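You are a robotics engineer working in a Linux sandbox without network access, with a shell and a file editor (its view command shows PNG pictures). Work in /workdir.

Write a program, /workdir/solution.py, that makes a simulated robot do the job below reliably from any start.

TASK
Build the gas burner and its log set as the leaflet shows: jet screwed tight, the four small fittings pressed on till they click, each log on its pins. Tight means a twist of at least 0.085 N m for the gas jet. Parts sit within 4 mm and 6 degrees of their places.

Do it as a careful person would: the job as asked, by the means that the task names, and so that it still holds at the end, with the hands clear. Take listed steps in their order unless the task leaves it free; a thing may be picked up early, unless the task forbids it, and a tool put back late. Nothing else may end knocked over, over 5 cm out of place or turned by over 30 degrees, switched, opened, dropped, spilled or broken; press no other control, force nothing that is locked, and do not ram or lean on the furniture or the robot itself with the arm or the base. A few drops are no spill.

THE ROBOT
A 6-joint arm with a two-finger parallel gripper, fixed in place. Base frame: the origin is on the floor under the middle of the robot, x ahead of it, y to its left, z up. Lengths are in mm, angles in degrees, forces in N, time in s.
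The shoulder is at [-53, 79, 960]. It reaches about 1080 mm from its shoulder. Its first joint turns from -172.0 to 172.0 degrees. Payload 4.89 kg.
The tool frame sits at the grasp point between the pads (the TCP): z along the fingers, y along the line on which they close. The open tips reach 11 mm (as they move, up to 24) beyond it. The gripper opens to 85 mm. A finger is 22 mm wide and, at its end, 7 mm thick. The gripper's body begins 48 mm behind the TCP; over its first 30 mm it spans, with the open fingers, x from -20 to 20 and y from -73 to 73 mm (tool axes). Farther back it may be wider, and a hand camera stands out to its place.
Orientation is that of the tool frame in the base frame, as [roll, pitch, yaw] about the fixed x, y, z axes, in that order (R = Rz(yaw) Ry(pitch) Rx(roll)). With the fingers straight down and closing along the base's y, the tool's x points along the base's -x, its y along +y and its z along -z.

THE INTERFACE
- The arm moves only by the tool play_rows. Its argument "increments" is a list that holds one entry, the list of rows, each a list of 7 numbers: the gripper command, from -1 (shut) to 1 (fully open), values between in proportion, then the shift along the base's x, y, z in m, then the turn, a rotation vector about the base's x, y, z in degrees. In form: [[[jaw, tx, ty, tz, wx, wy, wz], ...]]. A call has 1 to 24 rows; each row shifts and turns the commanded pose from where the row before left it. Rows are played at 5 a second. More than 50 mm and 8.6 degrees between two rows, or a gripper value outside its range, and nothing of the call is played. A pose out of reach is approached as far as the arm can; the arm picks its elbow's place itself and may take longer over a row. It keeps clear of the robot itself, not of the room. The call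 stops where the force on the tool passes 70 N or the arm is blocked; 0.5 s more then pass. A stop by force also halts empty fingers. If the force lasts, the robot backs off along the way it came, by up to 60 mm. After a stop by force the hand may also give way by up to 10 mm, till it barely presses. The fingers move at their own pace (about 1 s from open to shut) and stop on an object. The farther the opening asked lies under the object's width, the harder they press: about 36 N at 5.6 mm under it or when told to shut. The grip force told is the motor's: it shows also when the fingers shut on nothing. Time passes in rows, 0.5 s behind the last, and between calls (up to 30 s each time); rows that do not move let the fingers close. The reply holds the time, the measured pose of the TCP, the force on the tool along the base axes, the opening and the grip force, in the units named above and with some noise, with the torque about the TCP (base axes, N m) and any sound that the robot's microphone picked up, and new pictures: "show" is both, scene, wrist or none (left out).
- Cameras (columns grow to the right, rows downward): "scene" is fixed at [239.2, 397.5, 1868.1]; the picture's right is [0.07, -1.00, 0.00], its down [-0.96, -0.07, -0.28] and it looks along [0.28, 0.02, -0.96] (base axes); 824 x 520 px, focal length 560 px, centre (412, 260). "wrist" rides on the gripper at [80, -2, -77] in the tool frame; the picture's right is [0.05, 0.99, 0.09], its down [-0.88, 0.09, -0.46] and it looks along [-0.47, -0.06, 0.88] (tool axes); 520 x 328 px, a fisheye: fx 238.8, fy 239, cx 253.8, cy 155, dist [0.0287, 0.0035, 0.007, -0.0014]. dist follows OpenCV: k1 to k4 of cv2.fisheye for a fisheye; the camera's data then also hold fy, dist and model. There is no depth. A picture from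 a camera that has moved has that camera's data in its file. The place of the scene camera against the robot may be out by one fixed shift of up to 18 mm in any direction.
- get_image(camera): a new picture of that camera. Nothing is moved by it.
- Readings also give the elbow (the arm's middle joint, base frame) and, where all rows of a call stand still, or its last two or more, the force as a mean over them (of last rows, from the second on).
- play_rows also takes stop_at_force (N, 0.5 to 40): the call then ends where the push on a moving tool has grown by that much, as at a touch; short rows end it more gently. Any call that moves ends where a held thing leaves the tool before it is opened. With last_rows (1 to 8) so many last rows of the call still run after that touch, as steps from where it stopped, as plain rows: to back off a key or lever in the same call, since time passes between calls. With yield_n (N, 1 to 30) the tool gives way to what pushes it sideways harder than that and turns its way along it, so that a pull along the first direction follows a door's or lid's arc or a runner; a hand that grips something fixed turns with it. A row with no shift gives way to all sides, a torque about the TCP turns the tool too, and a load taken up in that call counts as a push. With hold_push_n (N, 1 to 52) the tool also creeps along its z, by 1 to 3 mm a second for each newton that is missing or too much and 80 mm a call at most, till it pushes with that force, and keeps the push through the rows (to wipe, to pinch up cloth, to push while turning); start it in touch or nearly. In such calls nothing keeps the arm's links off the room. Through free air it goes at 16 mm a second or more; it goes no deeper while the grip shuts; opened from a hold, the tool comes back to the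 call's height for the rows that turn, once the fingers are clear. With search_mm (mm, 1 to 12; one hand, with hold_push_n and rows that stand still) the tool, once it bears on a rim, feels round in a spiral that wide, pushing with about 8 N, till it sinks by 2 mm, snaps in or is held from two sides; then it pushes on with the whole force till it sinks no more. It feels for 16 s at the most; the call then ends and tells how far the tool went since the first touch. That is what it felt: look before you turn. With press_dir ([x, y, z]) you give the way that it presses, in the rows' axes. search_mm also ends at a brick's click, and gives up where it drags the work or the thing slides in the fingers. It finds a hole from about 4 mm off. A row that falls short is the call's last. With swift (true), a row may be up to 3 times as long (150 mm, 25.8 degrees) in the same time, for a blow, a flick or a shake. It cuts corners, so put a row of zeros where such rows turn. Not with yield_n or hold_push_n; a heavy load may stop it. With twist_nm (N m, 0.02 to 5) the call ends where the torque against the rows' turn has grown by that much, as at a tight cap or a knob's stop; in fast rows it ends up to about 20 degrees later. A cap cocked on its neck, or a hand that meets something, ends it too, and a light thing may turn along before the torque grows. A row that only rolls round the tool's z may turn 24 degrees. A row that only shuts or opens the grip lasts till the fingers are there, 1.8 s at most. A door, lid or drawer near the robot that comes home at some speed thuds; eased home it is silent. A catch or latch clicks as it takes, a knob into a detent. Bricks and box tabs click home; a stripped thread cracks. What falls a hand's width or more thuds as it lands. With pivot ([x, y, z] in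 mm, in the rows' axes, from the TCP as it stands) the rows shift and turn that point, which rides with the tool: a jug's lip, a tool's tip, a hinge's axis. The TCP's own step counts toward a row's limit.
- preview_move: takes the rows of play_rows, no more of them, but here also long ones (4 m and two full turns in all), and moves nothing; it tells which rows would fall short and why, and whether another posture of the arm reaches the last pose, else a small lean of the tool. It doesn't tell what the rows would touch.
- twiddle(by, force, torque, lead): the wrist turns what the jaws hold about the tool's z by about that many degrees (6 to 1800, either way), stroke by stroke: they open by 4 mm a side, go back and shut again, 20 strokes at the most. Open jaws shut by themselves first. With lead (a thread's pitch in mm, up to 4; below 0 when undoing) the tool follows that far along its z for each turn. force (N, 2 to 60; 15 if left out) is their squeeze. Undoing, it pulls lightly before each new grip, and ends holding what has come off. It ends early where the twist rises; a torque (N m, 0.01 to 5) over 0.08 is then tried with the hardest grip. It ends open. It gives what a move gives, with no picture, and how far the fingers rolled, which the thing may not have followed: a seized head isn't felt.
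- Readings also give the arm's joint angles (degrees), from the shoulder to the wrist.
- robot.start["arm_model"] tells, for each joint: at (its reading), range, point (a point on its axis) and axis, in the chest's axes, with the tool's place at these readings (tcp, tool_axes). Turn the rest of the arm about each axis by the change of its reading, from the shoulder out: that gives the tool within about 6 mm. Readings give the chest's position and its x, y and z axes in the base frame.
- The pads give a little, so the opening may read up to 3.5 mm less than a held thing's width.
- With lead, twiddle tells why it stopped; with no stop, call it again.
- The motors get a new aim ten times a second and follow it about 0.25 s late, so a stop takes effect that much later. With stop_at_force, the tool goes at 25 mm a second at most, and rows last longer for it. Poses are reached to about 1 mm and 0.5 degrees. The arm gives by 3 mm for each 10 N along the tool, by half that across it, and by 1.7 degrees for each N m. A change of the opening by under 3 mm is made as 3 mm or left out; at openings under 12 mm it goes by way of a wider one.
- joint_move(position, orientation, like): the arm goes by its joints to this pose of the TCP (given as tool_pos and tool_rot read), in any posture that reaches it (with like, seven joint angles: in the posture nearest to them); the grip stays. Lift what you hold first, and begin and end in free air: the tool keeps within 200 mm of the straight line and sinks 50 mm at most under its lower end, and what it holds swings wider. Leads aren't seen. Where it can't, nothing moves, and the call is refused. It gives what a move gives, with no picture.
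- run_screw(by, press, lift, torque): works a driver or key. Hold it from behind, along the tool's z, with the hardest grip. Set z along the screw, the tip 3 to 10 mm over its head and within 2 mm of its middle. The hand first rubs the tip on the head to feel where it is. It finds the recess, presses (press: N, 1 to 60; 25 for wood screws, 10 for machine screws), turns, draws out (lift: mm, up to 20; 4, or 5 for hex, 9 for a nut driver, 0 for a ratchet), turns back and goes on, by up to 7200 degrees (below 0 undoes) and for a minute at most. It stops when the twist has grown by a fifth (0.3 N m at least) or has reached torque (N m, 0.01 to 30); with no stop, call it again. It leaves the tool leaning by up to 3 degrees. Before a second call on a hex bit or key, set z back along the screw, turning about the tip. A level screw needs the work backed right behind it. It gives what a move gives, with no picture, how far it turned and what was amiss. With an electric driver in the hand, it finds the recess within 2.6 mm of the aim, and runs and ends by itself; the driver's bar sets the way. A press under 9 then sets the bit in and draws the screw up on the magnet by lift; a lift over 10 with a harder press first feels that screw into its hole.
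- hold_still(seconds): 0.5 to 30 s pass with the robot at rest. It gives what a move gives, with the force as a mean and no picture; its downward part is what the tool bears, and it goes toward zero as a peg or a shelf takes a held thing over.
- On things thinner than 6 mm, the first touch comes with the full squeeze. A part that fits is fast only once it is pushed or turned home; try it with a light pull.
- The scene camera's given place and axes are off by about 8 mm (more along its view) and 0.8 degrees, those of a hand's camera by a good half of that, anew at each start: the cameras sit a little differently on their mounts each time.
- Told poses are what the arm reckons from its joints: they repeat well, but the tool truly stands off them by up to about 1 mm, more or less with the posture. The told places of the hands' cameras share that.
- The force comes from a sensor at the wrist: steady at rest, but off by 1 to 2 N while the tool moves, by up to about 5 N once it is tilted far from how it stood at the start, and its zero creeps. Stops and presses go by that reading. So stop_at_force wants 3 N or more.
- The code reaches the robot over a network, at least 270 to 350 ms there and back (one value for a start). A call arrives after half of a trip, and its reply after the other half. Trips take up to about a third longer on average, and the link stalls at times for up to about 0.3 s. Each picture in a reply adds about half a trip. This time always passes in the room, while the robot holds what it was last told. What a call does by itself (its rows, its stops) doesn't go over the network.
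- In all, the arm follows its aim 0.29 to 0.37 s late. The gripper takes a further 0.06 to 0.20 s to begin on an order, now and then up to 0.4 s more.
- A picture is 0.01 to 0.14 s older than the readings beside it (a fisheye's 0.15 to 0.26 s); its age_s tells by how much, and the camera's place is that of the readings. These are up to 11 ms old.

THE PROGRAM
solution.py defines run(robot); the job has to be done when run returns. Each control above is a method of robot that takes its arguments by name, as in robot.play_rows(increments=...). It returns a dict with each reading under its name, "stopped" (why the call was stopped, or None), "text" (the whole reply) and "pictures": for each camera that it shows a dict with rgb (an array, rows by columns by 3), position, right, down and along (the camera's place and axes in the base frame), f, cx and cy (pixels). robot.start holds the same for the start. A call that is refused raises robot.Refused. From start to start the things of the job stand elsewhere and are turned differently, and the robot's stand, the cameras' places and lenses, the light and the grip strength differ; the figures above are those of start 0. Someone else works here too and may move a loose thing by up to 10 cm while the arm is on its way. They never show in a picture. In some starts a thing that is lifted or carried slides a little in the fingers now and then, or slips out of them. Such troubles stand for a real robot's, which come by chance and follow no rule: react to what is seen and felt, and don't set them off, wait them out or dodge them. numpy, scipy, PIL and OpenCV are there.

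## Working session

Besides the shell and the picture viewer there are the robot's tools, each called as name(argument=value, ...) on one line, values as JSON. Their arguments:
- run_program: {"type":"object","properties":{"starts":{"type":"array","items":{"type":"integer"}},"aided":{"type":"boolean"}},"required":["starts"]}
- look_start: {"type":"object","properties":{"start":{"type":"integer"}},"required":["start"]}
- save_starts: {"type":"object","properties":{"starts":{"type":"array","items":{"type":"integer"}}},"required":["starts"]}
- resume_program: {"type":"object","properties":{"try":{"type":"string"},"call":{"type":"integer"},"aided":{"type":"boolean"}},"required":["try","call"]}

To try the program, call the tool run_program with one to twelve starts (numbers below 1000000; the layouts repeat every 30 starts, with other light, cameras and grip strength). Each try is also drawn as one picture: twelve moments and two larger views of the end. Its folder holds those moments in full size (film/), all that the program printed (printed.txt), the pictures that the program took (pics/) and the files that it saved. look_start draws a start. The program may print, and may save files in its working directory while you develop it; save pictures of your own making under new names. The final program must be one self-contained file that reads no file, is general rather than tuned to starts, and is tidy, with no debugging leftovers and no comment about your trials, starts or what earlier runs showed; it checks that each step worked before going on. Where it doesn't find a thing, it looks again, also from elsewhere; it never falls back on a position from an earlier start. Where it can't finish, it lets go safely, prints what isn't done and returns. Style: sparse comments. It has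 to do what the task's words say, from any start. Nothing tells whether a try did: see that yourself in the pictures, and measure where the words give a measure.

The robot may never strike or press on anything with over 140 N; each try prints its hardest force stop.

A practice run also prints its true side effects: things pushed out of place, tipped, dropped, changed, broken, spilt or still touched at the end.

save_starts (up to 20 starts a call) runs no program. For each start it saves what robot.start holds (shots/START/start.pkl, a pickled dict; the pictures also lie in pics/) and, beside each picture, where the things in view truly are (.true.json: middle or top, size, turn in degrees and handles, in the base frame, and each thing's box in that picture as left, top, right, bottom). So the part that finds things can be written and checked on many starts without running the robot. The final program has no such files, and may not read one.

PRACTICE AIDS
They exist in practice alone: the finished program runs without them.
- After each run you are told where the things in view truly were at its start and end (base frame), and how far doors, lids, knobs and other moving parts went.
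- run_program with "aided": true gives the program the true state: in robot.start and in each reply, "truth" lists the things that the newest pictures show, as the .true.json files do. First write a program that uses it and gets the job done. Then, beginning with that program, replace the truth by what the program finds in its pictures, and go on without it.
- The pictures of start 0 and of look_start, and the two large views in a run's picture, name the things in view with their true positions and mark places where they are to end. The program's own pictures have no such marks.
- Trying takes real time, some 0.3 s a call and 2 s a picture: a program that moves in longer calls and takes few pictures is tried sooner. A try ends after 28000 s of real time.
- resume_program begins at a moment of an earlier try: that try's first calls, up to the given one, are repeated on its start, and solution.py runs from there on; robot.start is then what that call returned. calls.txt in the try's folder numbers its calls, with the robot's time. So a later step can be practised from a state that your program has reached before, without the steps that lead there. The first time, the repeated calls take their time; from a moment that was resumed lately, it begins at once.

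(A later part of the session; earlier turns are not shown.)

run_program(starts=[584,585,586,587,588,589,590,591,592,593])

```text
start 584: the program ran to its end; ended at 1345 s after 587 calls; force stops 0; side effects: none; picture: runs/094_start584/film.png
truly, at the start (base frame, mm): burner bar middle [365.0, 673.0, 752.0], turned 44.0 degrees; grate bar middle [849.0, 483.0, 778.0], turned 22.0 degrees; grate bar middle [586.0, 253.0, 778.0], turned 11.0 degrees; oak log middle [162.0, 841.0, 764.0], turned 35.0 degrees; ash log middle [222.0, 719.0, 764.0], turned 57.0 degrees; birch log middle [700.0, 218.0, 751.0], turned 35.0 degrees; charred log middle [828.0, 187.0, 751.0], turned -150.0 degrees; birch log middle [787.0, 364.0, 751.0], turned -50.0 degrees; gas jet middle [594.0, 678.0, 749.0], turned -93.0 degrees; pilot hood middle [719.0, 447.0, 748.0], turned 105.0 degrees; spark electrode middle [655.0, 348.0, 748.0], turned 101.0 degrees; flame sensor middle [378.0, 438.0, 746.0], turned -77.0 degrees; igniter button middle [701.0, 519.0, 750.0], turned -31.0 degrees
truly, at the end (base frame, mm): burner bar middle [498.0, 547.0, 784.0], turned -47.0 degrees; grate bar middle [554.0, 487.0, 794.0], turned 133.0 degrees; grate bar middle [444.0, 603.0, 794.0], turned 133.0 degrees; oak log middle [531.0, 576.0, 836.0], turned -47.0 degrees; ash log middle [466.0, 515.0, 836.0], turned -46.0 degrees; birch log middle [553.0, 487.0, 857.0], turned -162.0 degrees; charred log middle [499.0, 545.0, 857.0], turned 43.0 degrees; birch log middle [444.0, 603.0, 857.0], turned 68.0 degrees; pilot hood middle [365.0, 535.0, 777.0], turned 165.0 degrees; spark electrode middle [396.0, 503.0, 779.0], turned -59.0 degrees; flame sensor middle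 [427.0, 470.0, 781.0], turned -79.0 degrees; igniter button middle [499.0, 394.0, 770.0], turned -167.0 degrees; burner pan middle [486.0, 533.0, 764.0], turned -47.0 degrees; wooden rest middle [340.0, 729.0, 743.0], turned -20.0 degrees; leaflet middle [729.0, 787.0, 872.0], turned -51.0 degrees
gas jet: tightened with 0.26 N m
birch log: the part slipped out of the fingers
birch log: the part slipped out of the fingers
The burner and its log set are built.

start 585: the program ran to its end; ended at 1071 s after 442 calls; force stops 0; side effects: none; picture: runs/094_start585/film.png
truly, at the start (base frame, mm): burner bar middle [813.0, 68.0, 764.0], turned -24.0 degrees; grate bar middle [483.0, -315.0, 788.0], turned -113.0 degrees; grate bar middle [438.0, -394.0, 788.0], turned -123.0 degrees; oak log middle [942.0, 84.0, 773.0], turned -19.0 degrees; ash log middle [1004.0, 298.0, 773.0], turned -2.0 degrees; birch log middle [358.0, -540.0, 761.0], turned -114.0 degrees; charred log middle [638.0, -587.0, 761.0], turned 89.0 degrees; birch log middle [572.0, -419.0, 761.0], turned -129.0 degrees; gas jet middle [709.0, -366.0, 758.0], turned -4.0 degrees; pilot hood middle [627.0, -438.0, 758.0], turned -174.0 degrees; spark electrode middle [848.0, -221.0, 757.0], turned 97.0 degrees; flame sensor middle [750.0, -427.0, 756.0], turned -4.0 degrees; igniter button middle [513.0, -131.0, 759.0], turned 40.0 degrees; wooden rest middle [816.0, 56.0, 753.0], turned -116.0 degrees
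truly, at the end (base frame, mm): burner bar middle [730.0, -139.0, 794.0], turned -106.0 degrees; grate bar middle [751.0, -65.0, 804.0], turned 74.0 degrees; grate bar middle [708.0, -219.0, 804.0], turned 74.0 degrees; oak log middle [774.0, -154.0, 845.0], turned 75.0 degrees; ash log middle [686.0, -129.0, 845.0], turned -105.0 degrees; birch log middle [709.0, -218.0, 867.0], turned 139.0 degrees; charred log middle [730.0, -141.0, 867.0], turned -15.0 degrees; birch log middle [751.0, -65.0, 867.0], turned -171.0 degrees; pilot hood middle [652.0, -32.0, 787.0], turned 89.0 degrees; spark electrode middle [640.0, -76.0, 789.0], turned -106.0 degrees; flame sensor middle [628.0, -119.0, 791.0], turned -136.0 degrees; igniter button middle [600.0, -220.0, 779.0], turned 158.0 degrees; burner pan middle [713.0, -137.0, 774.0], turned -106.0 degrees; wooden rest middle [816.0, 56.0, 753.0], turned -116.0 degrees; leaflet middle [1063.0, -250.0, 882.0], turned -123.0 degrees
gas jet: tightened with 0.31 N m
The burner and its log set are built.

start 586: the program ran to its end; ended at 1100 s after 454 calls; force stops 0; side effects: none; picture: runs/094_start586/film.png
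truly, at the start (base frame, mm): burner bar middle [393.0, 725.0, 759.0], turned 38.0 degrees; grate bar middle [701.0, 342.0, 783.0], turned 117.0 degrees; grate bar middle [715.0, 283.0, 783.0], turned -58.0 degrees; oak log middle [397.0, 853.0, 768.0], turned 33.0 degrees; ash log middle [168.0, 814.0, 768.0], turned -157.0 degrees; birch log middle [848.0, 224.0, 756.0], turned -38.0 degrees; charred log middle [891.0, 531.0, 756.0], turned -15.0 degrees; birch log middle [869.0, 383.0, 756.0], turned -48.0 degrees; gas jet middle [596.0, 290.0, 753.0], turned 171.0 degrees; pilot hood middle [404.0, 404.0, 752.0], turned -40.0 degrees; spark electrode middle [769.0, 485.0, 752.0], turned 19.0 degrees; flame sensor middle [524.0, 295.0, 751.0], turned 131.0 degrees; igniter button middle [717.0, 200.0, 754.0], turned 39.0 degrees; burner pan middle [535.0, 530.0, 769.0], turned -59.0 degrees
truly, at the end (base frame, mm): burner bar middle [549.0, 541.0, 789.0], turned -59.0 degrees; grate bar middle [509.0, 607.0, 799.0], turned -59.0 degrees; grate bar middle [591.0, 470.0, 799.0], turned 121.0 degrees; oak log middle [589.0, 562.0, 840.0], turned 121.0 degrees; ash log middle [512.0, 516.0, 840.0], turned 121.0 degrees; birch log middle [591.0, 472.0, 862.0], turned 6.0 degrees; charred log middle [550.0, 540.0, 862.0], turned -149.0 degrees; birch log middle [509.0, 607.0, 862.0], turned 56.0 degrees; pilot hood middle [417.0, 558.0, 782.0], turned 151.0 degrees; spark electrode middle [440.0, 519.0, 784.0], turned -75.0 degrees; flame sensor middle [463.0, 481.0, 786.0], turned -75.0 degrees; igniter button middle [518.0, 391.0, 774.0], turned -171.0 degrees; burner pan middle [535.0, 529.0, 769.0], turned -59.0 degrees; wooden rest middle [386.0, 744.0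, 748.0], turned -57.0 degrees; leaflet middle [763.0, 851.0, 876.0], turned -48.0 degrees
gas jet: tightened with 0.21 N m
The burner and its log set are built.

start 587: the program ran to its end; ended at 1154 s after 477 calls; force stops 0; side effects: none; picture: runs/094_start587/film.png
truly, at the start (base frame, mm): burner bar middle [301.0, 605.0, 749.0], turned 69.0 degrees; grate bar middle [637.0, 267.0, 773.0], turned -34.0 degrees; grate bar middle [736.0, 278.0, 773.0], turned 138.0 degrees; oak log middle [170.0, 732.0, 758.0], turned -146.0 degrees; ash log middle [210.0, 580.0, 758.0], turned -118.0 degrees; birch log middle [858.0, 520.0, 746.0], turned -19.0 degrees; charred log middle [787.0, 91.0, 746.0], turned 134.0 degrees; birch log middle [864.0, 254.0, 746.0], turned 119.0 degrees; gas jet middle [742.0, 525.0, 743.0], turned 74.0 degrees; pilot hood middle [570.0, 284.0, 743.0], turned -50.0 degrees; spark electrode middle [599.0, 614.0, 742.0], turned 52.0 degrees; flame sensor middle [686.0, 414.0, 741.0], turned 9.0 degrees; igniter button middle [521.0, 279.0, 744.0], turned -105.0 degrees; wooden rest middle [302.0, 591.0, 738.0], turned -37.0 degrees; burner pan middle [483.0, 487.0, 759.0], turned -36.0 degrees
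truly, at the end (base frame, mm): burner bar middle [491.0, 503.0, 779.0], turned -36.0 degrees; grate bar middle [429.0, 548.0, 789.0], turned 144.0 degrees; grate bar middle [559.0, 454.0, 789.0], turned -37.0 degrees; oak log middle [521.0, 537.0, 830.0], turned -36.0 degrees; ash log middle [467.0, 465.0, 830.0], turned 143.0 degrees; birch log middle [430.0, 548.0, 852.0], turned -102.0 degrees; charred log middle [494.0, 501.0, 852.0], turned -127.0 degrees; birch log middle [557.0, 454.0, 852.0], turned 29.0 degrees; pilot hood middle [364.0, 468.0, 772.0], turned 143.0 degrees; spark electrode middle [400.0, 442.0, 774.0], turned -66.0 degrees; flame sensor middle [436.0, 415.0, 776.0], turned -97.0 degrees; igniter button middle [520.0, 352.0, 765.0], turned 113.0 degrees; burner pan middle [483.0, 487.0, 759.0], turned -36.0 degrees; wooden rest middle [302.0, 591.0, 738.0], turned -37.0 degrees; leaflet middle [595.0, 823.0, 867.0], turned -46.0 degrees
gas jet: tightened with 0.26 N m
pilot hood: the part slipped out of the fingers
The burner and its log set are built.

start 588: the program ran to its end; ended at 1127 s after 467 calls; force stops 0; side effects: none; picture: runs/094_start588/film.png
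truly, at the start (base frame, mm): burner bar middle [252.0, 752.0, 749.0], turned 64.0 degrees; grate bar middle [559.0, 347.0, 773.0], turned -42.0 degrees; grate bar middle [21.0, 855.0, 773.0], turned -28.0 degrees; oak log middle [175.0, 797.0, 759.0], turned 57.0 degrees; ash log middle [784.0, 365.0, 759.0], turned 127.0 degrees; birch log middle [695.0, 267.0, 746.0], turned 123.0 degrees; charred log middle [838.0, 602.0, 746.0], turned 119.0 degrees; birch log middle [713.0, 654.0, 746.0], turned 39.0 degrees; gas jet middle [586.0, 499.0, 744.0], turned 100.0 degrees; pilot hood middle [316.0, 457.0, 743.0], turned 118.0 degrees; spark electrode middle [375.0, 416.0, 743.0], turned -116.0 degrees; flame sensor middle [515.0, 708.0, 741.0], turned 129.0 degrees; igniter button middle [490.0, 382.0, 745.0], turned 133.0 degrees
truly, at the end (base frame, mm): burner bar middle [412.0, 618.0, 779.0], turned -36.0 degrees; grate bar middle [350.0, 663.0, 789.0], turned 145.0 degrees; grate bar middle [479.0, 570.0, 789.0], turned -36.0 degrees; oak log middle [441.0, 653.0, 831.0], turned 144.0 degrees; ash log middle [388.0, 581.0, 831.0], turned 144.0 degrees; birch log middle [478.0, 571.0, 852.0], turned 29.0 degrees; charred log middle [414.0, 617.0, 852.0], turned -126.0 degrees; birch log middle [350.0, 663.0, 852.0], turned 80.0 degrees; pilot hood middle [285.0, 582.0, 772.0], turned 159.0 degrees; spark electrode middle [321.0, 555.0, 774.0], turned -35.0 degrees; flame sensor middle [358.0, 529.0, 776.0], turned -62.0 degrees; igniter button middle [443.0, 468.0, 765.0], turned 138.0 degrees; burner pan middle [404.0, 602.0, 759.0], turned -36.0 degrees; wooden rest middle [255.0, 767.0, 738.0], turned -35.0 degrees; leaflet middle [529.0, 900.0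, 867.0], turned -30.0 degrees
gas jet: tightened with 0.22 N m
The burner and its log set are built.

start 589: the program ran to its end; ended at 2177 s after 860 calls; force stops 0; side effects: none; picture: runs/094_start589/film.png
truly, at the start (base frame, mm): burner bar middle [337.0, 788.0, 761.0], turned 53.0 degrees; grate bar middle [662.0, 330.0, 784.0], turned -32.0 degrees; grate bar middle [807.0, 340.0, 784.0], turned -136.0 degrees; oak log middle [147.0, 861.0, 770.0], turned 60.0 degrees; ash log middle [247.0, 812.0, 770.0], turned -114.0 degrees; birch log middle [719.0, 229.0, 757.0], turned 70.0 degrees; charred log middle [751.0, 583.0, 757.0], turned 21.0 degrees; birch log middle [829.0, 397.0, 757.0], turned -46.0 degrees; gas jet middle [570.0, 275.0, 755.0], turned -17.0 degrees; pilot hood middle [536.0, 367.0, 754.0], turned 24.0 degrees; spark electrode middle [604.0, 355.0, 754.0], turned 126.0 degrees; flame sensor middle [472.0, 401.0, 752.0], turned -61.0 degrees; igniter button middle [788.0, 223.0, 756.0], turned 44.0 degrees
truly, at the end (base frame, mm): burner bar middle [494.0, 631.0, 790.0], turned -45.0 degrees; grate bar middle [439.0, 685.0, 800.0], turned -45.0 degrees; grate bar middle [553.0, 573.0, 800.0], turned -45.0 degrees; oak log middle [527.0, 661.0, 842.0], turned -44.0 degrees; ash log middle [464.0, 597.0, 842.0], turned -45.0 degrees; birch log middle [772.0, 308.0, 757.0], turned 65.0 degrees; charred log middle [751.0, 583.0, 757.0], turned 21.0 degrees; birch log middle [829.0, 397.0, 757.0], turned -46.0 degrees; pilot hood middle [362.0, 614.0, 783.0], turned 171.0 degrees; spark electrode middle [394.0, 583.0, 785.0], turned -44.0 degrees; flame sensor middle [426.0, 551.0, 787.0], turned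 -79.0 degrees; igniter button middle [501.0, 477.0, 776.0], turned 172.0 degrees
gas jet: tightened with 0.27 N m
birch log: the birch log could not be taken
birch log: the birch log could not be taken
birch log: the birch log could not be taken
birch log: the birch log could not be taken
birch log: the birch log could not be taken
birch log: the birch log could not be taken
Stopped: the birch log could not be mounted. Not done: birch log, birch log, charred log

start 590: the program ran to its end; ended at 1191 s after 520 calls; force stops 0; side effects: none; picture: runs/094_start590/film.png
truly, at the start (base frame, mm): burner bar middle [351.0, 685.0, 761.0], turned 48.0 degrees; grate bar middle [646.0, 249.0, 784.0], turned 54.0 degrees; grate bar middle [293.0, 874.0, 784.0], turned -16.0 degrees; oak log middle [306.0, 732.0, 770.0], turned 44.0 degrees; ash log middle [763.0, 375.0, 770.0], turned 49.0 degrees; birch log middle [787.0, 152.0, 757.0], turned -7.0 degrees; charred log middle [968.0, 304.0, 757.0], turned -160.0 degrees; birch log middle [720.0, 592.0, 757.0], turned 132.0 degrees; gas jet middle [888.0, 408.0, 755.0], turned -10.0 degrees; pilot hood middle [387.0, 460.0, 754.0], turned -98.0 degrees; spark electrode middle [830.0, 279.0, 754.0], turned -45.0 degrees; flame sensor middle [993.0, 482.0, 753.0], turned 114.0 degrees; igniter button middle [661.0, 338.0, 756.0], turned 137.0 degrees; burner pan middle [522.0, 545.0, 770.0], turned -45.0 degrees; wooden rest middle [347.0, 681.0, 749.0], turned -45.0 degrees
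truly, at the end (base frame, mm): burner bar middle [532.0, 559.0, 791.0], turned -45.0 degrees; grate bar middle [478.0, 614.0, 800.0], turned -45.0 degrees; grate bar middle [590.0, 500.0, 800.0], turned -46.0 degrees; oak log middle [567.0, 589.0, 842.0], turned -46.0 degrees; ash log middle [503.0, 525.0, 842.0], turned 135.0 degrees; birch log middle [590.0, 501.0, 863.0], turned 20.0 degrees; charred log middle [534.0, 557.0, 863.0], turned 45.0 degrees; birch log middle [479.0, 614.0, 863.0], turned 70.0 degrees; pilot hood middle [400.0, 544.0, 784.0], turned 154.0 degrees; spark electrode middle [432.0, 512.0, 786.0], turned -45.0 degrees; flame sensor middle [464.0, 480.0, 788.0], turned 150.0 degrees; igniter button middle [537.0, 406.0, 776.0], turned -176.0 degrees; burner pan middle [522.0, 545.0, 770.0], turned -45.0 degrees; wooden rest middle [347.0, 681.0, 749.0], turned -45.0 degrees; leaflet middle [727.0, 843.0, 878.0], turned -43.0 degrees
gas jet: tightened with 0.26 N m
The burner and its log set are built.

start 591: the program ran to its end; ended at 1159 s after 504 calls; force stops 0; side effects: none; picture: runs/094_start591/film.png
truly, at the start (base frame, mm): burner bar middle [418.0, 620.0, 745.0], turned 41.0 degrees; grate bar middle [684.0, 111.0, 770.0], turned 108.0 degrees; grate bar middle [772.0, 12.0, 770.0], turned 100.0 degrees; oak log middle [354.0, 703.0, 756.0], turned 23.0 degrees; ash log middle [322.0, 893.0, 756.0], turned -13.0 degrees; birch log middle [862.0, 346.0, 743.0], turned -123.0 degrees; charred log middle [774.0, 288.0, 743.0], turned 106.0 degrees; birch log middle [724.0, 618.0, 743.0], turned 168.0 degrees; gas jet middle [827.0, 148.0, 741.0], turned 23.0 degrees; pilot hood middle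 [981.0, 256.0, 740.0], turned 8.0 degrees; spark electrode middle [879.0, 228.0, 740.0], turned 137.0 degrees; flame sensor middle [866.0, 425.0, 738.0], turned 27.0 degrees; igniter button middle [721.0, 531.0, 742.0], turned 50.0 degrees; burner pan middle [560.0, 458.0, 756.0], turned -59.0 degrees
truly, at the end (base frame, mm): burner bar middle [574.0, 469.0, 776.0], turned -59.0 degrees; grate bar middle [534.0, 535.0, 786.0], turned 121.0 degrees; grate bar middle [617.0, 399.0, 786.0], turned -59.0 degrees; oak log middle [614.0, 490.0, 828.0], turned 121.0 degrees; ash log middle [537.0, 444.0, 828.0], turned -59.0 degrees; birch log middle [616.0, 399.0, 849.0], turned -174.0 degrees; charred log middle [576.0, 467.0, 849.0], turned 31.0 degrees; birch log middle [534.0, 535.0, 849.0], turned -124.0 degrees; pilot hood middle [442.0, 486.0, 769.0], turned 151.0 degrees; spark electrode middle [465.0, 447.0, 771.0], turned -53.0 degrees; flame sensor middle [489.0, 409.0, 773.0], turned -74.0 degrees; igniter button middle [543.0, 319.0, 762.0], turned -25.0 degrees; burner pan middle [560.0, 458.0, 756.0], turned -59.0 degrees; wooden rest middle [411.0, 643.0, 735.0], turned -70.0 degrees
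gas jet: tightened with 0.25 N m
The burner and its log set are built.

start 592: the program ran to its end; ended at 1020 s after 457 calls; force stops 0; side effects: none; picture: runs/094_start592/film.png
truly, at the start (base frame, mm): burner bar middle [417.0, 608.0, 756.0], turned 35.0 degrees; grate bar middle [577.0, 206.0, 780.0], turned -32.0 degrees; grate bar middle [647.0, 124.0, 780.0], turned -48.0 degrees; oak log middle [316.0, 808.0, 765.0], turned 50.0 degrees; ash log middle [436.0, 737.0, 765.0], turned 23.0 degrees; birch log middle [825.0, 230.0, 753.0], turned 131.0 degrees; charred log middle [734.0, 1.0, 753.0], turned -152.0 degrees; birch log middle [933.0, 278.0, 753.0], turned 2.0 degrees; gas jet middle [764.0, 401.0, 750.0], turned -33.0 degrees; pilot hood middle [687.0, 295.0, 749.0], turned 10.0 degrees; spark electrode middle [371.0, 408.0, 749.0], turned -49.0 degrees; flame sensor middle [665.0, 558.0, 748.0], turned 12.0 degrees; igniter button middle [753.0, 512.0, 751.0], turned -105.0 degrees; burner pan middle [556.0, 451.0, 766.0], turned -57.0 degrees
truly, at the end (base frame, mm): burner bar middle [569.0, 462.0, 786.0], turned -57.0 degrees; grate bar middle [526.0, 527.0, 796.0], turned 123.0 degrees; grate bar middle [614.0, 394.0, 796.0], turned -57.0 degrees; oak log middle [608.0, 485.0, 837.0], turned 123.0 degrees; ash log middle [532.0, 436.0, 837.0], turned 123.0 degrees; birch log middle [527.0, 527.0, 859.0], turned -122.0 degrees; charred log middle [571.0, 461.0, 859.0], turned -147.0 degrees; birch log middle [613.0, 394.0, 859.0], turned 8.0 degrees; pilot hood middle [437.0, 475.0, 779.0], turned 154.0 degrees; spark electrode middle [461.0, 437.0, 781.0], turned -76.0 degrees; flame sensor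 middle [486.0, 399.0, 783.0], turned -101.0 degrees; igniter button middle [543.0, 311.0, 771.0], turned -168.0 degrees; burner pan middle [555.0, 451.0, 766.0], turned -57.0 degrees; wooden rest middle [406.0, 609.0, 745.0], turned -51.0 degrees; leaflet middle [874.0, 566.0, 873.0], turned -59.0 degrees
gas jet: tightened with 0.28 N m
The burner and its log set are built.

start 593: the program ran to its end; ended at 1142 s after 508 calls; force stops 0; side effects: none; picture: runs/094_start593/film.png
truly, at the start (base frame, mm): burner bar middle [247.0, 611.0, 764.0], turned 42.0 degrees; grate bar middle [77.0, 763.0, 788.0], turned -150.0 degrees; grate bar middle [741.0, 566.0, 788.0], turned 51.0 degrees; oak log middle [220.0, 686.0, 773.0], turned 40.0 degrees; ash log middle [721.0, 278.0, 773.0], turned 130.0 degrees; birch log middle [851.0, 121.0, 761.0], turned -122.0 degrees; charred log middle [755.0, 395.0, 761.0], turned 139.0 degrees; birch log middle [876.0, 313.0, 761.0], turned 23.0 degrees; gas jet middle [552.0, 272.0, 758.0], turned 64.0 degrees; pilot hood middle [680.0, 223.0, 758.0], turned 70.0 degrees; spark electrode middle [637.0, 576.0, 757.0], turned 82.0 degrees; flame sensor middle [819.0, 432.0, 756.0], turned 112.0 degrees; igniter button middle [575.0, 679.0, 759.0], turned 13.0 degrees; burner pan middle [475.0, 505.0, 774.0], turned -53.0 degrees; wooden rest middle [295.0, 646.0, 753.0], turned -38.0 degrees
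truly, at the end (base frame, mm): burner bar middle [488.0, 518.0, 794.0], turned -53.0 degrees; grate bar middle [537.0, 452.0, 804.0], turned 128.0 degrees; grate bar middle [441.0, 579.0, 804.0], turned 127.0 degrees; oak log middle [524.0, 544.0, 845.0], turned 128.0 degrees; ash log middle [453.0, 488.0, 845.0], turned -53.0 degrees; birch log middle [537.0, 453.0, 867.0], turned -167.0 degrees; charred log middle [489.0, 516.0, 867.0], turned 37.0 degrees; birch log middle [441.0, 579.0, 867.0], turned -117.0 degrees; pilot hood middle [355.0, 521.0, 787.0], turned 159.0 degrees; spark electrode middle [382.0, 485.0, 789.0], turned -53.0 degrees; flame sensor middle [409.0, 449.0, 791.0], turned -67.0 degrees; igniter button middle [473.0, 366.0, 779.0], turned -55.0 degrees; burner pan middle [475.0, 505.0, 774.0], turned -53.0 degrees; wooden rest middle [295.0, 646.0, 753.0], turned -38.0 degrees; leaflet middle [683.0, 798.0, 881.0], turned -36.0 degrees
gas jet: tightened with 0.23 N m
charred log: the part slipped out of the fingers
The burner and its log set are built.
```

```bash
cd /workdir; md5sum solution.py dev/final_092.py; ls runs | tail -15; cat runs/094_start589/printed.txt; wc -l solution.py dev/src/*
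```

```text
633e2ce27728826da7dffdf267fd5d94  solution.py
633e2ce27728826da7dffdf267fd5d94  dev/final_092.py
093_start579
093_start580
093_start581
093_start582
093_start583
094_start584
094_start585
094_start586
094_start587
094_start588
094_start589
094_start590
094_start591
094_start592
094_start593
gas jet: tightened with 0.27 N m
birch log: the birch log could not be taken
birch log: the birch log could not be taken
birch log: the birch log could not be taken
birch log: the birch log could not be taken
birch log: the birch log could not be taken
birch log: the birch log could not be taken
Stopped: the birch log could not be mounted. Not done: birch log, birch log, charred log
  1950 solution.py
    92 dev/src/01_geometry.py
   199 dev/src/02_models.py
   223 dev/src/03_vision.py
   369 dev/src/04_finding.py
   208 dev/src/05_arm.py
   159 dev/src/06_grasps.py
   272 dev/src/07_bench.py
   270 dev/src/08_hands.py
   200 dev/src/09_job.py
  3942 total
```

View /workdir/runs/094_start589/film.png

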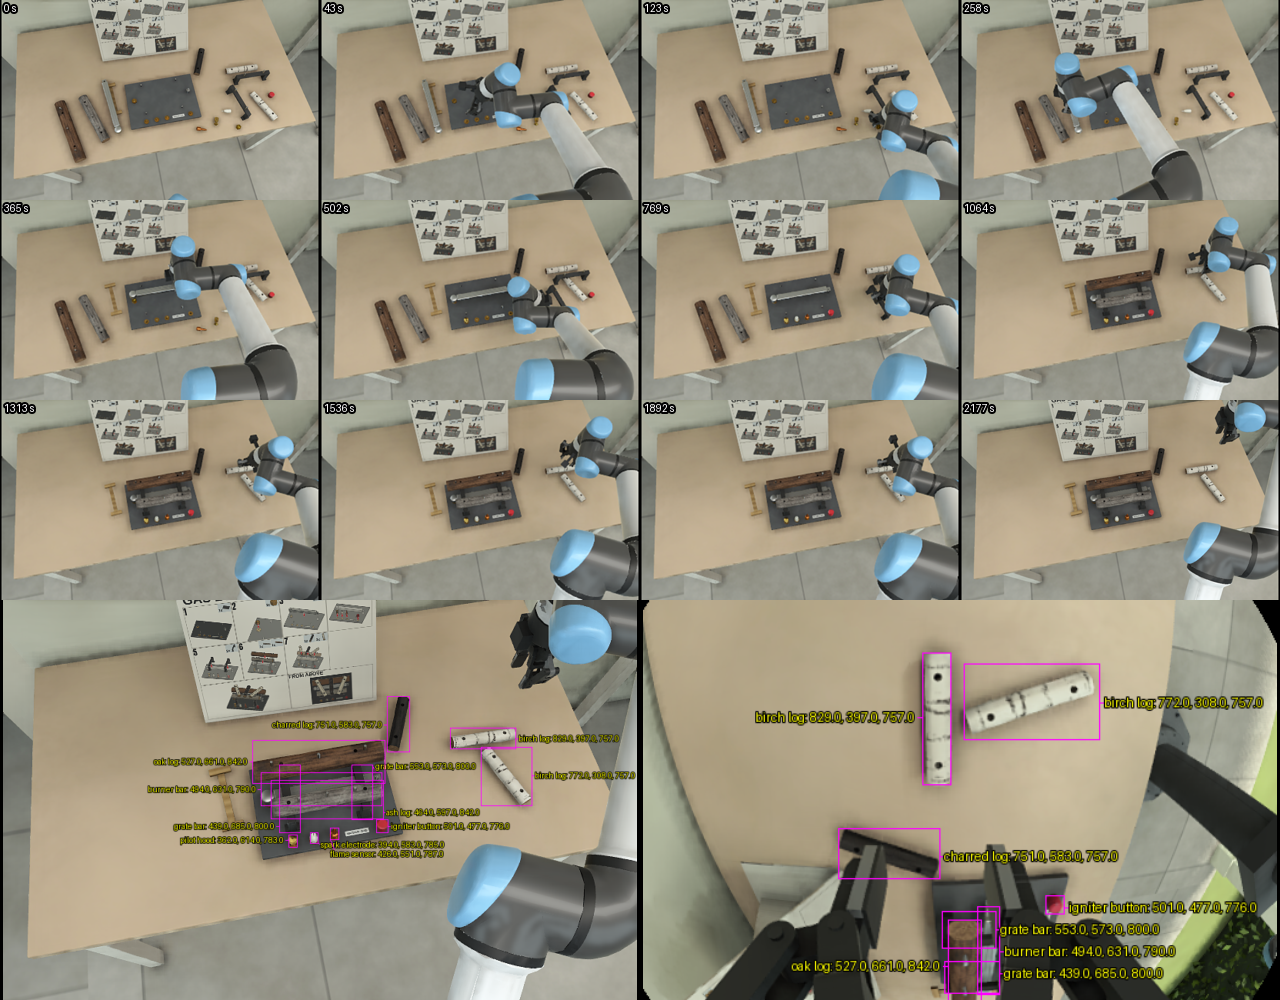

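```bash
cd /workdir; cat dev/src/09_job.py dev/src/08_hands.py
```

```text
# ---------------------------------------------------------------- the job

# The fingers' opening, and the height on a fitting at which their tips bear when they press it on.
PRESS = {'pilot hood': (0, 36), 'spark electrode': (5, 28.6), 'flame sensor': (0, 44), 'igniter button': (0, 21.2)}
# Offsets along and across the pads at which a part is tried; before each zero it is aligned anew.
PROBES = (0, 0), (0, 0), (2, 0), (-2, 0), (0, 0), (0, 1.8), (0, -1.8), (4, 0), (-4, 0)


class Job(Hands):
    done, tight = 0, False

    def take(self, place):
        """Gets a part into the hand in a way that suits its place; returns the seat to make for."""
        if not any(t.name == place.name for t in self.loose()) \
                and not any(self.discover(place.name, self.overview(*arc), SURE / 2) for arc in ARCS):
            raise Trouble(f'the {place.name} is not to be seen')
        thing = min((t for t in self.loose() if t.name == place.name),
                    key=lambda t: (not t.fell, norm(t.middle() - self.pan.middle())))
        for _ in range(8):
            self.locate(thing)
            found = plan(self.room(), thing, self.seats(place), self.ways(thing), HANDY[thing.name in SMALL] + 2)
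            if found: note('plan', thing.name, found.cost, posture(found.grasp.T).round(), posture(found.seat @ inverse(thing.T) @ found.grasp.T).round())  #DBG
            if found and self.grip(thing, found.grasp):
                return found.seat
            if not found and not self.fetch(thing):
                break
        raise Trouble(f'the {thing.name} could not be taken')

    def ease(self, place):
        """Lowers the held part, giving way to the pins' chamfers; tells whether it went on."""
        arm, still = self.arm, [np.zeros(6)] * 2
        arm.play(still)
        force, torque = arm.force, arm.torque
        if not arm.slide(-(self.height(place) + 4.5) * UP, 1.5, 4):
            return False
        for _ in range(16):
            push, wrench = arm.force - force, (arm.torque - torque)[2]
            note('ease', self.height(place), push, arm.torque - torque)  #DBG
            if self.height(place) < (5 if place.name == 'gas jet' else 2):
                break
            aside = np.round(unit(push[:2])) * (norm(push[:2]) > max(1.2, 0.35 * push[2]))
            veer = 0.5 * np.sign(wrench) * (place.yaw is not None and abs(wrench) > 0.1)
            step = np.r_[aside, -1.5 * (push[2] < 5), 0, 0, veer]
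            if not step.any():
                break
            arm.play([step] + still)
        arm.slide(max(0, (arm.force - force)[2] / 2.5 - 0.5) * UP, 3)
        return (1 if place.name == 'gas jet' else -3) < self.height(place) < max(5.5, place.entry - 7)

    def lower(self, place):
        """Feels the held part onto its pins."""
        arm = self.arm
        across = unit(arm.T[:3, 1] * (1, 1, 0))
        for a, b in PROBES:
            if not (a or b):
                self.align(place, 3)
            miss = a * np.cross(across, UP) + b * across
            note('try', a, b)  #DBG
            arm.trim(shifted(self.nearest_seat(place), miss + (place.entry + 3) * UP) @ inverse(self.held))
            if self.ease(place):
                return
            arm.slide((place.entry + 3 - self.height(place)) * UP, 3)
        raise Trouble(f'the {place.name} does not go onto its place')

    def screw(self, thing):
        """Runs the jet down its thread, then turns on till the wrist feels it stand fast."""
        arm, flats = self.arm, apply(thing.T, (0, 0, 5 + tip_reach(18)))
        arm.jaws(30)
        above = pose(flats + 30 * UP, hand_axes(bearing(arm.T[:3, 0])))
        self.go(above)
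        arm.trim(above)
        arm.slide(flats - arm.T[:3, 3], 4, 5)
        for _ in range(4):
            if arm.read(self.robot.twiddle(by=1500, force=15, torque=0.12, lead=1)):
                slack = arm.torque[2]
                arm.jaws(0)
                for _ in range(25 * (arm.width > 15)):
                    arm.play([(0, 0, 0, 0, 0, -1), np.zeros(6), np.zeros(6)])
                    note('twist', arm.torque[2] - slack)  #DBG
                    if arm.torque[2] - slack > 0.2:
                        print(f'gas jet: tightened with {arm.torque[2] - slack:.2f} N m')
                        self.tight = True
                        break
            arm.jaws(30)
            if self.tight:
                break
            arm.slide(flats - 2 * UP - arm.T[:3, 3], 4, 5)
        arm.line(backed(arm.T, 40), 10)

    def clicked(self):
        return self.arm.heard.rfind('snap') > self.arm.heard.rfind('pop')

    def press(self, thing):
        """Presses a fitting down with the fingertips till it clicks."""
        arm, (opening, height) = self.arm, PRESS[thing.name]
        top = apply(thing.T, (0, 0, height))
        arm.jaws(opening)
        side, room = bearing(arm.T[:3, 0]), self.room(thing)
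        poses = [pose(top + tip_reach(opening) * UP, hand_axes(side + a)) for a in range(-180, 180, 15)]
        T = min(poses, key=lambda T: tightness(room, [T], opening) + angle_between(T[:3, 0], heading(side)) / 90)
        self.go(shifted(T, 25 * UP))
        arm.trim(shifted(T, 15 * UP))
        arm.slide(-19 * UP, 2, 5)
        note('touched', arm.T[:3, 3] - T[:3, 3], arm.force)  #DBG
        for _ in range(10):
            if self.clicked() or arm.force[2] > 52 or arm.T[2, 3] < T[2, 3] - 6:
                break
            arm.play([(0, 0, -1.5, 0, 0, 0)] * 2 + [np.zeros(6)])
            note('pressing', arm.T[:3, 3] - T[:3, 3], arm.force)  #DBG
        for _ in range(5):
            if arm.force[2] > 6:
                arm.play([(0, 0, (arm.force[2] - 3) / 3, 0, 0, 0), np.zeros(6)])
        arm.jaws(16)
        arm.slide(25 * UP, 6)

    def mount(self, place):
        """Takes the part, puts it on its place and lets go."""
        arm = self.arm
        seat = self.take(place)
        thing, arm.heard = self.load, ''
        self.go(shifted(seat, (place.entry + 28) * UP) @ inverse(self.held))
        self.align(place, 28)
        arm.trim(shifted(self.nearest_seat(place), (place.entry + 3) * UP) @ inverse(self.held))
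        snapshot(self)  #DBG
        self.lower(place)
        seat = self.nearest_seat(place)
        self.release()
        thing.T = seat
        self.mounted.append(thing)

    def in_place(self, thing):
        """Tells whether a slanting look from some side shows the part where it belongs."""
        side = bearing(self.arm.T[:3, 0])
        for veer in (0, 60, 120, 200, 280):
            view = self.view_of(thing.middle(), 175 + 0.5 * thing.shape.radius, side + veer, -10)
            self.register(view)
            keep(self, f'check{self.things.index(thing)}')  #DBG
            turns = [(0, 0, 0, 0, 0, a) for a in (15, 30, 45) if thing.name == 'gas jet']
            T, agree = fit_pose(thing.shape, thing.T, [view], (1, 1, 1, 1, 1, 1), self.scenery(thing), starts=turns)
            miss = apply(T, thing.shape.middle) - thing.middle()
            note('check', thing.name, miss, turn_vector(thing.T[:3, :3].T @ T[:3, :3]), agree, off(thing))  #DBG
            draw(view, [(thing.shape, T)], 'check')  #DBG
            if agree > self.rigour * (0.45 if thing.name in ('grate bar', 'ash log') else 0.6) and norm(miss) < 3.5:
                return True
        return False

    def build(self, place):
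        """Does one step of the leaflet, anew if it goes wrong."""
        for attempt in range(6):
            self.rigour = min(1.0, 1.1 - 0.1 * attempt)
            try:
                if attempt:
                    self.recover()
                if len(self.mounted) == self.done:
                    self.mount(place)
                thing = self.mounted[-1]
                if place.name in PRESS:
                    self.press(thing)
                elif not self.tight:
                    self.screw(thing)
                if not self.in_place(thing):
                    self.mounted.pop().fell = True
                    raise Trouble('it is not on its place')
                if not self.tight or place.name in PRESS and not self.clicked():
                    raise Trouble('it is not fast yet')
                self.done += 1
                snapshot(self)  #DBG
                return
            except (Trouble, ValueError, self.robot.Refused) as trouble:
                print(f'{place.name}: {trouble}')
                note('TROUBLE', place.name, trouble)  #DBG
        raise Trouble(f'the {place.name} could not be mounted')

    def stand_clear(self):
        """Sets down what is still in the hand and lifts the hand away."""
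        arm = self.arm
        if self.load:
            with suppress(Trouble):
                self.recover()
        arm.holding = 0
        if self.load:
            arm.slide((self.table.height - arm.T[2, 3]) * UP, 4, 5)
            self.release()
        arm.line(raised(arm.T, max(0, SHOULDER[2] + 60 - arm.T[2, 3])))


def run(robot):
    robot = Spy(robot)  #DBG
    job = Job(robot)
    try:
        job.survey()
        snapshot(job)  #DBG
        for place in PLACES:
            job.build(place)
        print('The burner and its log set are built.')
    except Exception as trouble:
        print(f'Stopped: {trouble}. Not done:', ', '.join(place.name for place in PLACES[job.done:]))
    job.stand_clear()
    judge(job)  #DBG
    snapshot(job)  #DBG
# ---------------------------------------------------------------- handling

# A part's place in the pan's frame, and how far above it the part is clear of its pins.
Place = namedtuple('Place', 'name x y z yaw entry')
PLACES = [
    Place('gas jet', -122, SPINE, 22.2, None, 8),
    Place('burner bar', 0, SPINE, 34, 0, 12),
    *[Place(name, x, STUD_ROW, 20.2, None, 10) for name, x in STUDS.items()],
    *[Place('grate bar', x, SPINE, DECK, 90, 14) for x in (-80, 80)],
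    Place('ash log', 0, SPINE - 45, 71, 0, 22.5),
    Place('oak log', 0, SPINE + 45, 71, 0, 22.5),
    Place('birch log', -79, SPINE, 105.2, 115, 15),
    Place('birch log', 79, SPINE, 105.2, 65, 15),
    Place('charred log', 0, SPINE, 105.2, 90, 15),
]
HANDY = 6, 9
PADS = np.array([0, 0, 16])
# Shifts and turns, in the tool's axes, by which a part may have slid between the pads.
SLIDES = [(0, 0, 3.5, 0, 0, 0), (0, 0, 7, 0, 0, 0)]
TIPS = [(0, 0, 0, 0, 4.5, 0), (0, 0, 0, 0, -4.5, 0)]
WIDE_SLIDES = [(x, 0, z, 0, tip, 0) for tip in (0, 6, -6, 12, -12) for x in range(-8, 9, 4) for z in (-4, 0, 5, 10)]


def squared(held):
    """The pose in the hand of a part whose flat sides have laid themselves against the pads."""
    side = held[:3, abs(held[1, :3]).argmax()]
    return pose(PADS, swing(side * np.sign(side[1]), (0, 1, 0))) @ pose(-PADS) @ held


class Hands(Bench):
    def grip(self, thing, grasp):
        """Takes hold of a part if it is still where it was seen."""
        arm, held, before = self.arm, inverse(grasp.T) @ thing.T, thing.middle()
        arm.jaws(grasp.opening)
        self.go(backed(grasp.T, 35))
        view = arm.look()
        agree = settle(thing, [view], self.scenery(thing), 2, shifts=() if thing.name in SMALL else (-3.5, 3.5))
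        note('last look', agree, thing.middle() - before, off(thing))  #DBG
        draw(view, [(thing.shape, thing.T)], 'last')  #DBG
        if agree < (0.25 if thing.fell else 0.4 * self.rigour) or norm(thing.middle() - before) > 5:
            return False
        T = shifted(grasp.T, thing.middle() - before)
        arm.trim(backed(T, 35))
        if not arm.slide(T[:3, 3] - arm.T[:3, 3], 5, 7):
            arm.trim(T)
            held = shifted(held, (T[:3, 3] - arm.T[:3, 3]) @ T[:3, :3] * (1, 0, 1))
            arm.jaws(0)
            note('gripped', arm.width, arm.force, arm.T[:3, 3] - T[:3, 3])  #DBG
            if abs(arm.width + 1 - HOLDS[thing.name].width) < (14 if roll_of(thing) else 4):
                self.load, self.held, arm.holding = thing, squared(held) if thing.name in BARS else held, arm.width
                arm.slide(25 * UP, 8)
                note('lifted', arm.width, arm.force, arm.torque)  #DBG
                return True
            arm.jaws(grasp.opening)
        arm.line(backed(T, 40))
        return False

    def release(self):
        """Opens the fingers a little and draws the hand back."""
        arm, thing = self.arm, self.load
        thing.T, arm.holding, self.load = arm.T @ self.held, 0, None
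        if thing.name in BARS and roll_of(thing):
            # Drawn off level, the upper finger tips the bar onto its next face.
            arm.jaws(arm.width + 4)
            arm.slide(-40 * arm.T[:3, 2] * (1, 1, 0), 3, 20)
        else:
            arm.jaws(max(arm.width, HOLDS[thing.name].width) + 10)
        arm.line(backed(arm.T, 40), 10)

    def put(self, T):
        """Sets the held part down on the table."""
        arm = self.arm
        self.go(shifted(T, 30 * UP) @ inverse(self.held))
        self.measure(arm.look())
        short = max(0, 4 - self.room().arm_gap(T @ inverse(self.held)))
        arm.trim(shifted(T, (25 + short) * UP) @ inverse(self.held))
        arm.slide(-19 * UP, 4, 4) or arm.slide(-8 * UP, 1.5, 3)
        note('put', (arm.T @ self.held)[2, 3] - T[2, 3], arm.force)  #DBG
        self.release()

    def recover(self):
        """Frees the hand after a step that went wrong."""
        arm, thing = self.arm, self.load
        arm.play([np.zeros(6)] * 5)
        if thing and arm.width > 2 and (arm.holding or self.gap(arm.T) >= Room.FAR):
            arm.slide(30 * UP, 4, 25)
            self.put(thing.T)
        elif thing:
            # The fingers may have shut on the top of a part that has come down.
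            arm.jaws(arm.width + 10 if arm.width > 2 else 0)
            self.reckon_fall(thing)
        arm.line(raised(arm.T, 50))

    def reckon_fall(self, thing):
        """Guesses where a part that slipped has landed: on its pins, or on whatever lay under it."""
        T, seat, room = self.arm.T @ self.held, self.nearest_seat(self.place_for(thing)), self.room()
        fall, self.load = apply(T, thing.shape.middle) - thing.middle(), None
        if norm((T - seat)[:2, 3]) < (4 if thing.name in SMALL else 10):
            thing.T = seat
            self.mounted.append(thing)
            return
        thing.T, thing.fell = shifted(thing.T, fall * (1, 1, 0)), True
        thing.spin(bearing(T[:3, 0]) - bearing(thing.T[:3, 0]))
        while thing.name not in SMALL and room.gap(thing.shape.boxes, thing.T, False) < 0:
            thing.T = shifted(thing.T, 5 * UP)

    def free_spots(self, thing, shun):
        """Places on the table with room round them, the best first."""
        chart = Chart(self.table.area, 10, 20)
        free = np.uint8(chart.within)
        inset = cv2.distanceTransform(free, cv2.DIST_L2, 5) * chart.step
        for other in self.room(thing).things:
            cells = (apply(other.T, other.shape.points)[:, :2] - chart.xy[0, 0]) / chart.step
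            cv2.fillConvexPoly(free, cv2.convexHull(np.int32(cells)), 0)
        free[~chart.within] = 1
        space = cv2.distanceTransform(free, cv2.DIST_L2, 5) * chart.step
        strain = np.maximum(abs(norm(chart.xy - SHOULDER[:2], axis=2) - 650) - 130, 0)
        score = 50 + np.minimum(space, 100) + 0.5 * np.minimum(inset, 120) - 0.5 * strain \
            - 0.03 * norm(chart.xy - thing.middle()[:2], axis=2)
        for point in shun:
            score -= np.maximum(220 - norm(chart.xy - point[:2], axis=2), 0)
        score[(inset < 50) | (space < 35)] = 0
        return [np.r_[chart.xy[at], self.table.height] for at, worth in chart.peaks(score, 25, 55) if worth > 0]

    def ways(self, thing):
        """The grasps that suit the mounting of a part."""
        options = grasps(thing, self.table.height)
        if thing.name not in SMALL and thing.T[2, 2] < 0.99:
            return []
        if thing.name == 'gas jet':
            return [g for g in options if g.T[2, 2] < -0.999]
        if thing.name == 'burner bar':
            tab = apply(thing.T, (122, 0, 12))
            return [g for g in options if 55 < apply(inverse(g.T), tab)[0] < 88]
        return options

    def all_ways(self, thing):
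        rolls = (0,) if thing.name == 'burner bar' else (20, -20, 10, -10, 0)
        return grasps(thing, self.table.height, rolls if roll_of(thing) else (0, 10, -10))

    def stages(self, thing, shun, R, ways, seats, limit):
        """Spots and headings on the table at which a part that lies like R can be taken to one of the seats."""
        lie = resting(thing.name, R)
        options = ways(Thing(thing.name, shifted(lie, self.table.height * UP)))
        room, found, settings = self.room(thing), [], {}
        for spot, yaw in itertools.product(self.free_spots(thing, shun), range(0, 360, 30)):
            move = pose(spot, rz(yaw)) @ pose(-self.table.height * UP)
            there = Thing(thing.name, pose(spot, rz(yaw)) @ lie)
            if self.table.inset(there) > 20 \
                    and all(room.gap(thing.shape.boxes, shifted(there.T, h * UP), False) > 12 for h in (0, 25, 50)):
                onward = plan(Room(self.table, room.things + [there]), there, seats,
                              [g._replace(T=move @ g.T) for g in options], limit, settings)
                found += [pose(spot, rz(yaw))] * bool(onward)
            if len(found) > 7:
                break
        return found

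    def next_stages(self, thing, shun):
        """Poses on the table that bring a part nearer to being mounted: first righted, then as it lies."""
        name, roll = thing.name, roll_of(thing)
        R = thing.T[:3, :3] if name in STUDS else np.eye(3)
        R = ry(90) if R[2, 2] < -0.8 else R
        spots = self.stages(thing, shun, R, self.ways, self.seats(self.place_for(thing)), HANDY[name in SMALL])
        # A part that has rolled over is turned back in steps.
        roll, step = (90 * round(roll / 90), 44) if name in BARS else (roll, 55)
        righted = [T @ resting(name, R @ rx(roll - np.clip(roll, -step, step))) for T in spots]
        yield righted
        if thing.fell and angle_between(R[2], thing.T[2, :3]) > 35:
            R = max(LIES[name] + [lie.T for lie in LIES[name]], key=lambda lie: lie[2] @ thing.T[2, :3])
            yield [T @ resting(name, R) for T in self.stages(thing, shun, R, self.all_ways, righted, 16)]

    def fetch(self, thing, shun=()):
        """Moves a part to where it is easier to take, or first what is in the way; tells whether there was a way."""
        options, stages = self.all_ways(thing), []
        for more in self.next_stages(thing, shun):
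            stages += more
            if found := plan(self.room(), thing, more, options):
                note('fetch', thing.name, len(stages), found.cost, posture(found.grasp.T).round(), found.seat[:3, 3])  #DBG
                if self.grip(thing, found.grasp):
                    self.put(found.seat)
                return True
        others = [t for t in self.loose() if t is not thing and not shun]
        if found := plan(self.room(*others), thing, stages, options):
            T = found.grasp.T
            if self.make_way(others, [T, backed(T, 40), found.seat @ inverse(thing.T) @ T], found.grasp.opening):
                return True
        if stroke := raking(self.room(thing), thing):
            self.rake(thing, *stroke)
            return True
        stroke = raking(self.room(thing, *others), thing)
        return bool(stroke) and self.make_way(others, [stroke[0], shifted(*stroke)], 0)

    def make_way(self, things, poses, opening):
        thing = max(things, key=lambda t: tightness(Room(self.table, [t]), poses, opening))
        note('TROUBLE', 'in the way', thing.name)  #DBG
        self.locate(thing)
        return self.fetch(thing, [poses[0][:3, 3], *linkage(posture(poses[0]))[1]])

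    def rake(self, thing, T, pull):
        """Draws a part that cannot be gripped where it lies aside with the shut fingers."""
        arm = self.arm
        note('rake', thing.name, posture(T).round(), pull)  #DBG
        arm.jaws(0)
        self.go(backed(T, 40))
        arm.trim(backed(T, 40))
        arm.slide(T[:3, 3] - arm.T[:3, 3], 4, 4)
        arm.slide(pull, 4, 20)
        note('raked', arm.force, arm.T[:3, 3] - T[:3, 3])  #DBG
        arm.line(shifted(backed(arm.T, 15), 25 * UP), 10)
        thing.T = shifted(thing.T, pull * (1 if thing.name in SMALL else 0.5))

    def place_for(self, thing):
        return [p for p in PLACES if p.name == thing.name][sum(t.name == thing.name for t in self.mounted)]

    def measure(self, view, widely=True):
        """Fits the held part, which may have slid or tipped between the pads, to a picture."""
        tool, thing = self.arm.T, self.load
        others = () if thing.name in SMALL else self.scenery(thing)
        keep(self, 'measure')  #DBG

        def fit(starts):
            return fit_pose(thing.shape, tool @ self.held, [view], (0.5, 0.6, 1, 0.7, 1, 1), others,
                            tool[:3, :3], (5, 4, 3, 2, 1.5), apply(tool, PADS), starts)

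        T, agree = fit(SLIDES if thing.name in SMALL else TIPS + SLIDES)
        if thing.name in SLENDER and agree < 0.75 and (tipped := fit(TIPS))[1] > agree + 0.09:
            T, agree = tipped
        wide = None  #DBG
        if widely and agree < 0.5 and (wide := fit(WIDE_SLIDES))[1] > max(0.5, agree + 0.15):
            T, agree = wide
        held = inverse(tool) @ T  #DBG
        note('measure', 100 if wide else 4, apply(held, thing.shape.middle) - apply(self.held, thing.shape.middle), turn_vector(held[:3, :3] @ self.held[:3, :3].T), agree, off(Thing(thing.name, T)))  #DBG
        if agree > (0.35 if widely else 0.5) * self.rigour:
            self.held = inverse(tool) @ T
        return agree > 0.35 * self.rigour

    def seats(self, place):
        yaws = range(0, 360, 15) if place.yaw is None else [place.yaw + a for a in (0, 180)]
        loose = pose(4 * UP if place.name in STUDS else (0, 0, 0))
        return [self.pan.T @ loose @ pose(place[1:4], rz(a)) for a in yaws[:1 if place.name == 'burner bar' else None]]

    def nearest_seat(self, place):
        """The seat that asks the least turn of the held part."""
        R = (self.arm.T @ self.held)[:3, :3]
        if place.yaw is None:
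            return pose(apply(self.pan.T, place[1:4]), swing(R[:, 2], UP) @ R)
        return max(self.seats(place), key=lambda seat: seat[:3, 0] @ R[:, 0])

    def align(self, place, clear):
        """Brings the held part over its pins by sight, that far clear of them."""
        arm, high = self.arm, clear > 20
        for _ in range(3):
            view = arm.look()
            self.register(view)
            seen = self.measure(view, high)
            draw(view, [(self.load.shape, arm.T @ self.held), (self.assembly(), self.pan.T)], 'align')  #DBG
            if high and not seen:
                raise Trouble('the part does not sit in the fingers as it should')
            goal = shifted(self.nearest_seat(place), (place.entry + clear) * UP) @ inverse(self.held)
            far = norm(goal[:3, 3] - arm.T[:3, 3])
            arm.trim(goal)
            note('aligned', far, arm.T[:3, 3] - goal[:3, 3], turn_vector(arm.T[:3, :3] @ goal[:3, :3].T))  #DBG
            if far < 1.5:
                break

    def height(self, place):
        """How far the held part is above its seat."""
        return (self.arm.T @ self.held)[2, 3] - self.pan.T[2, 3] - place.z
```

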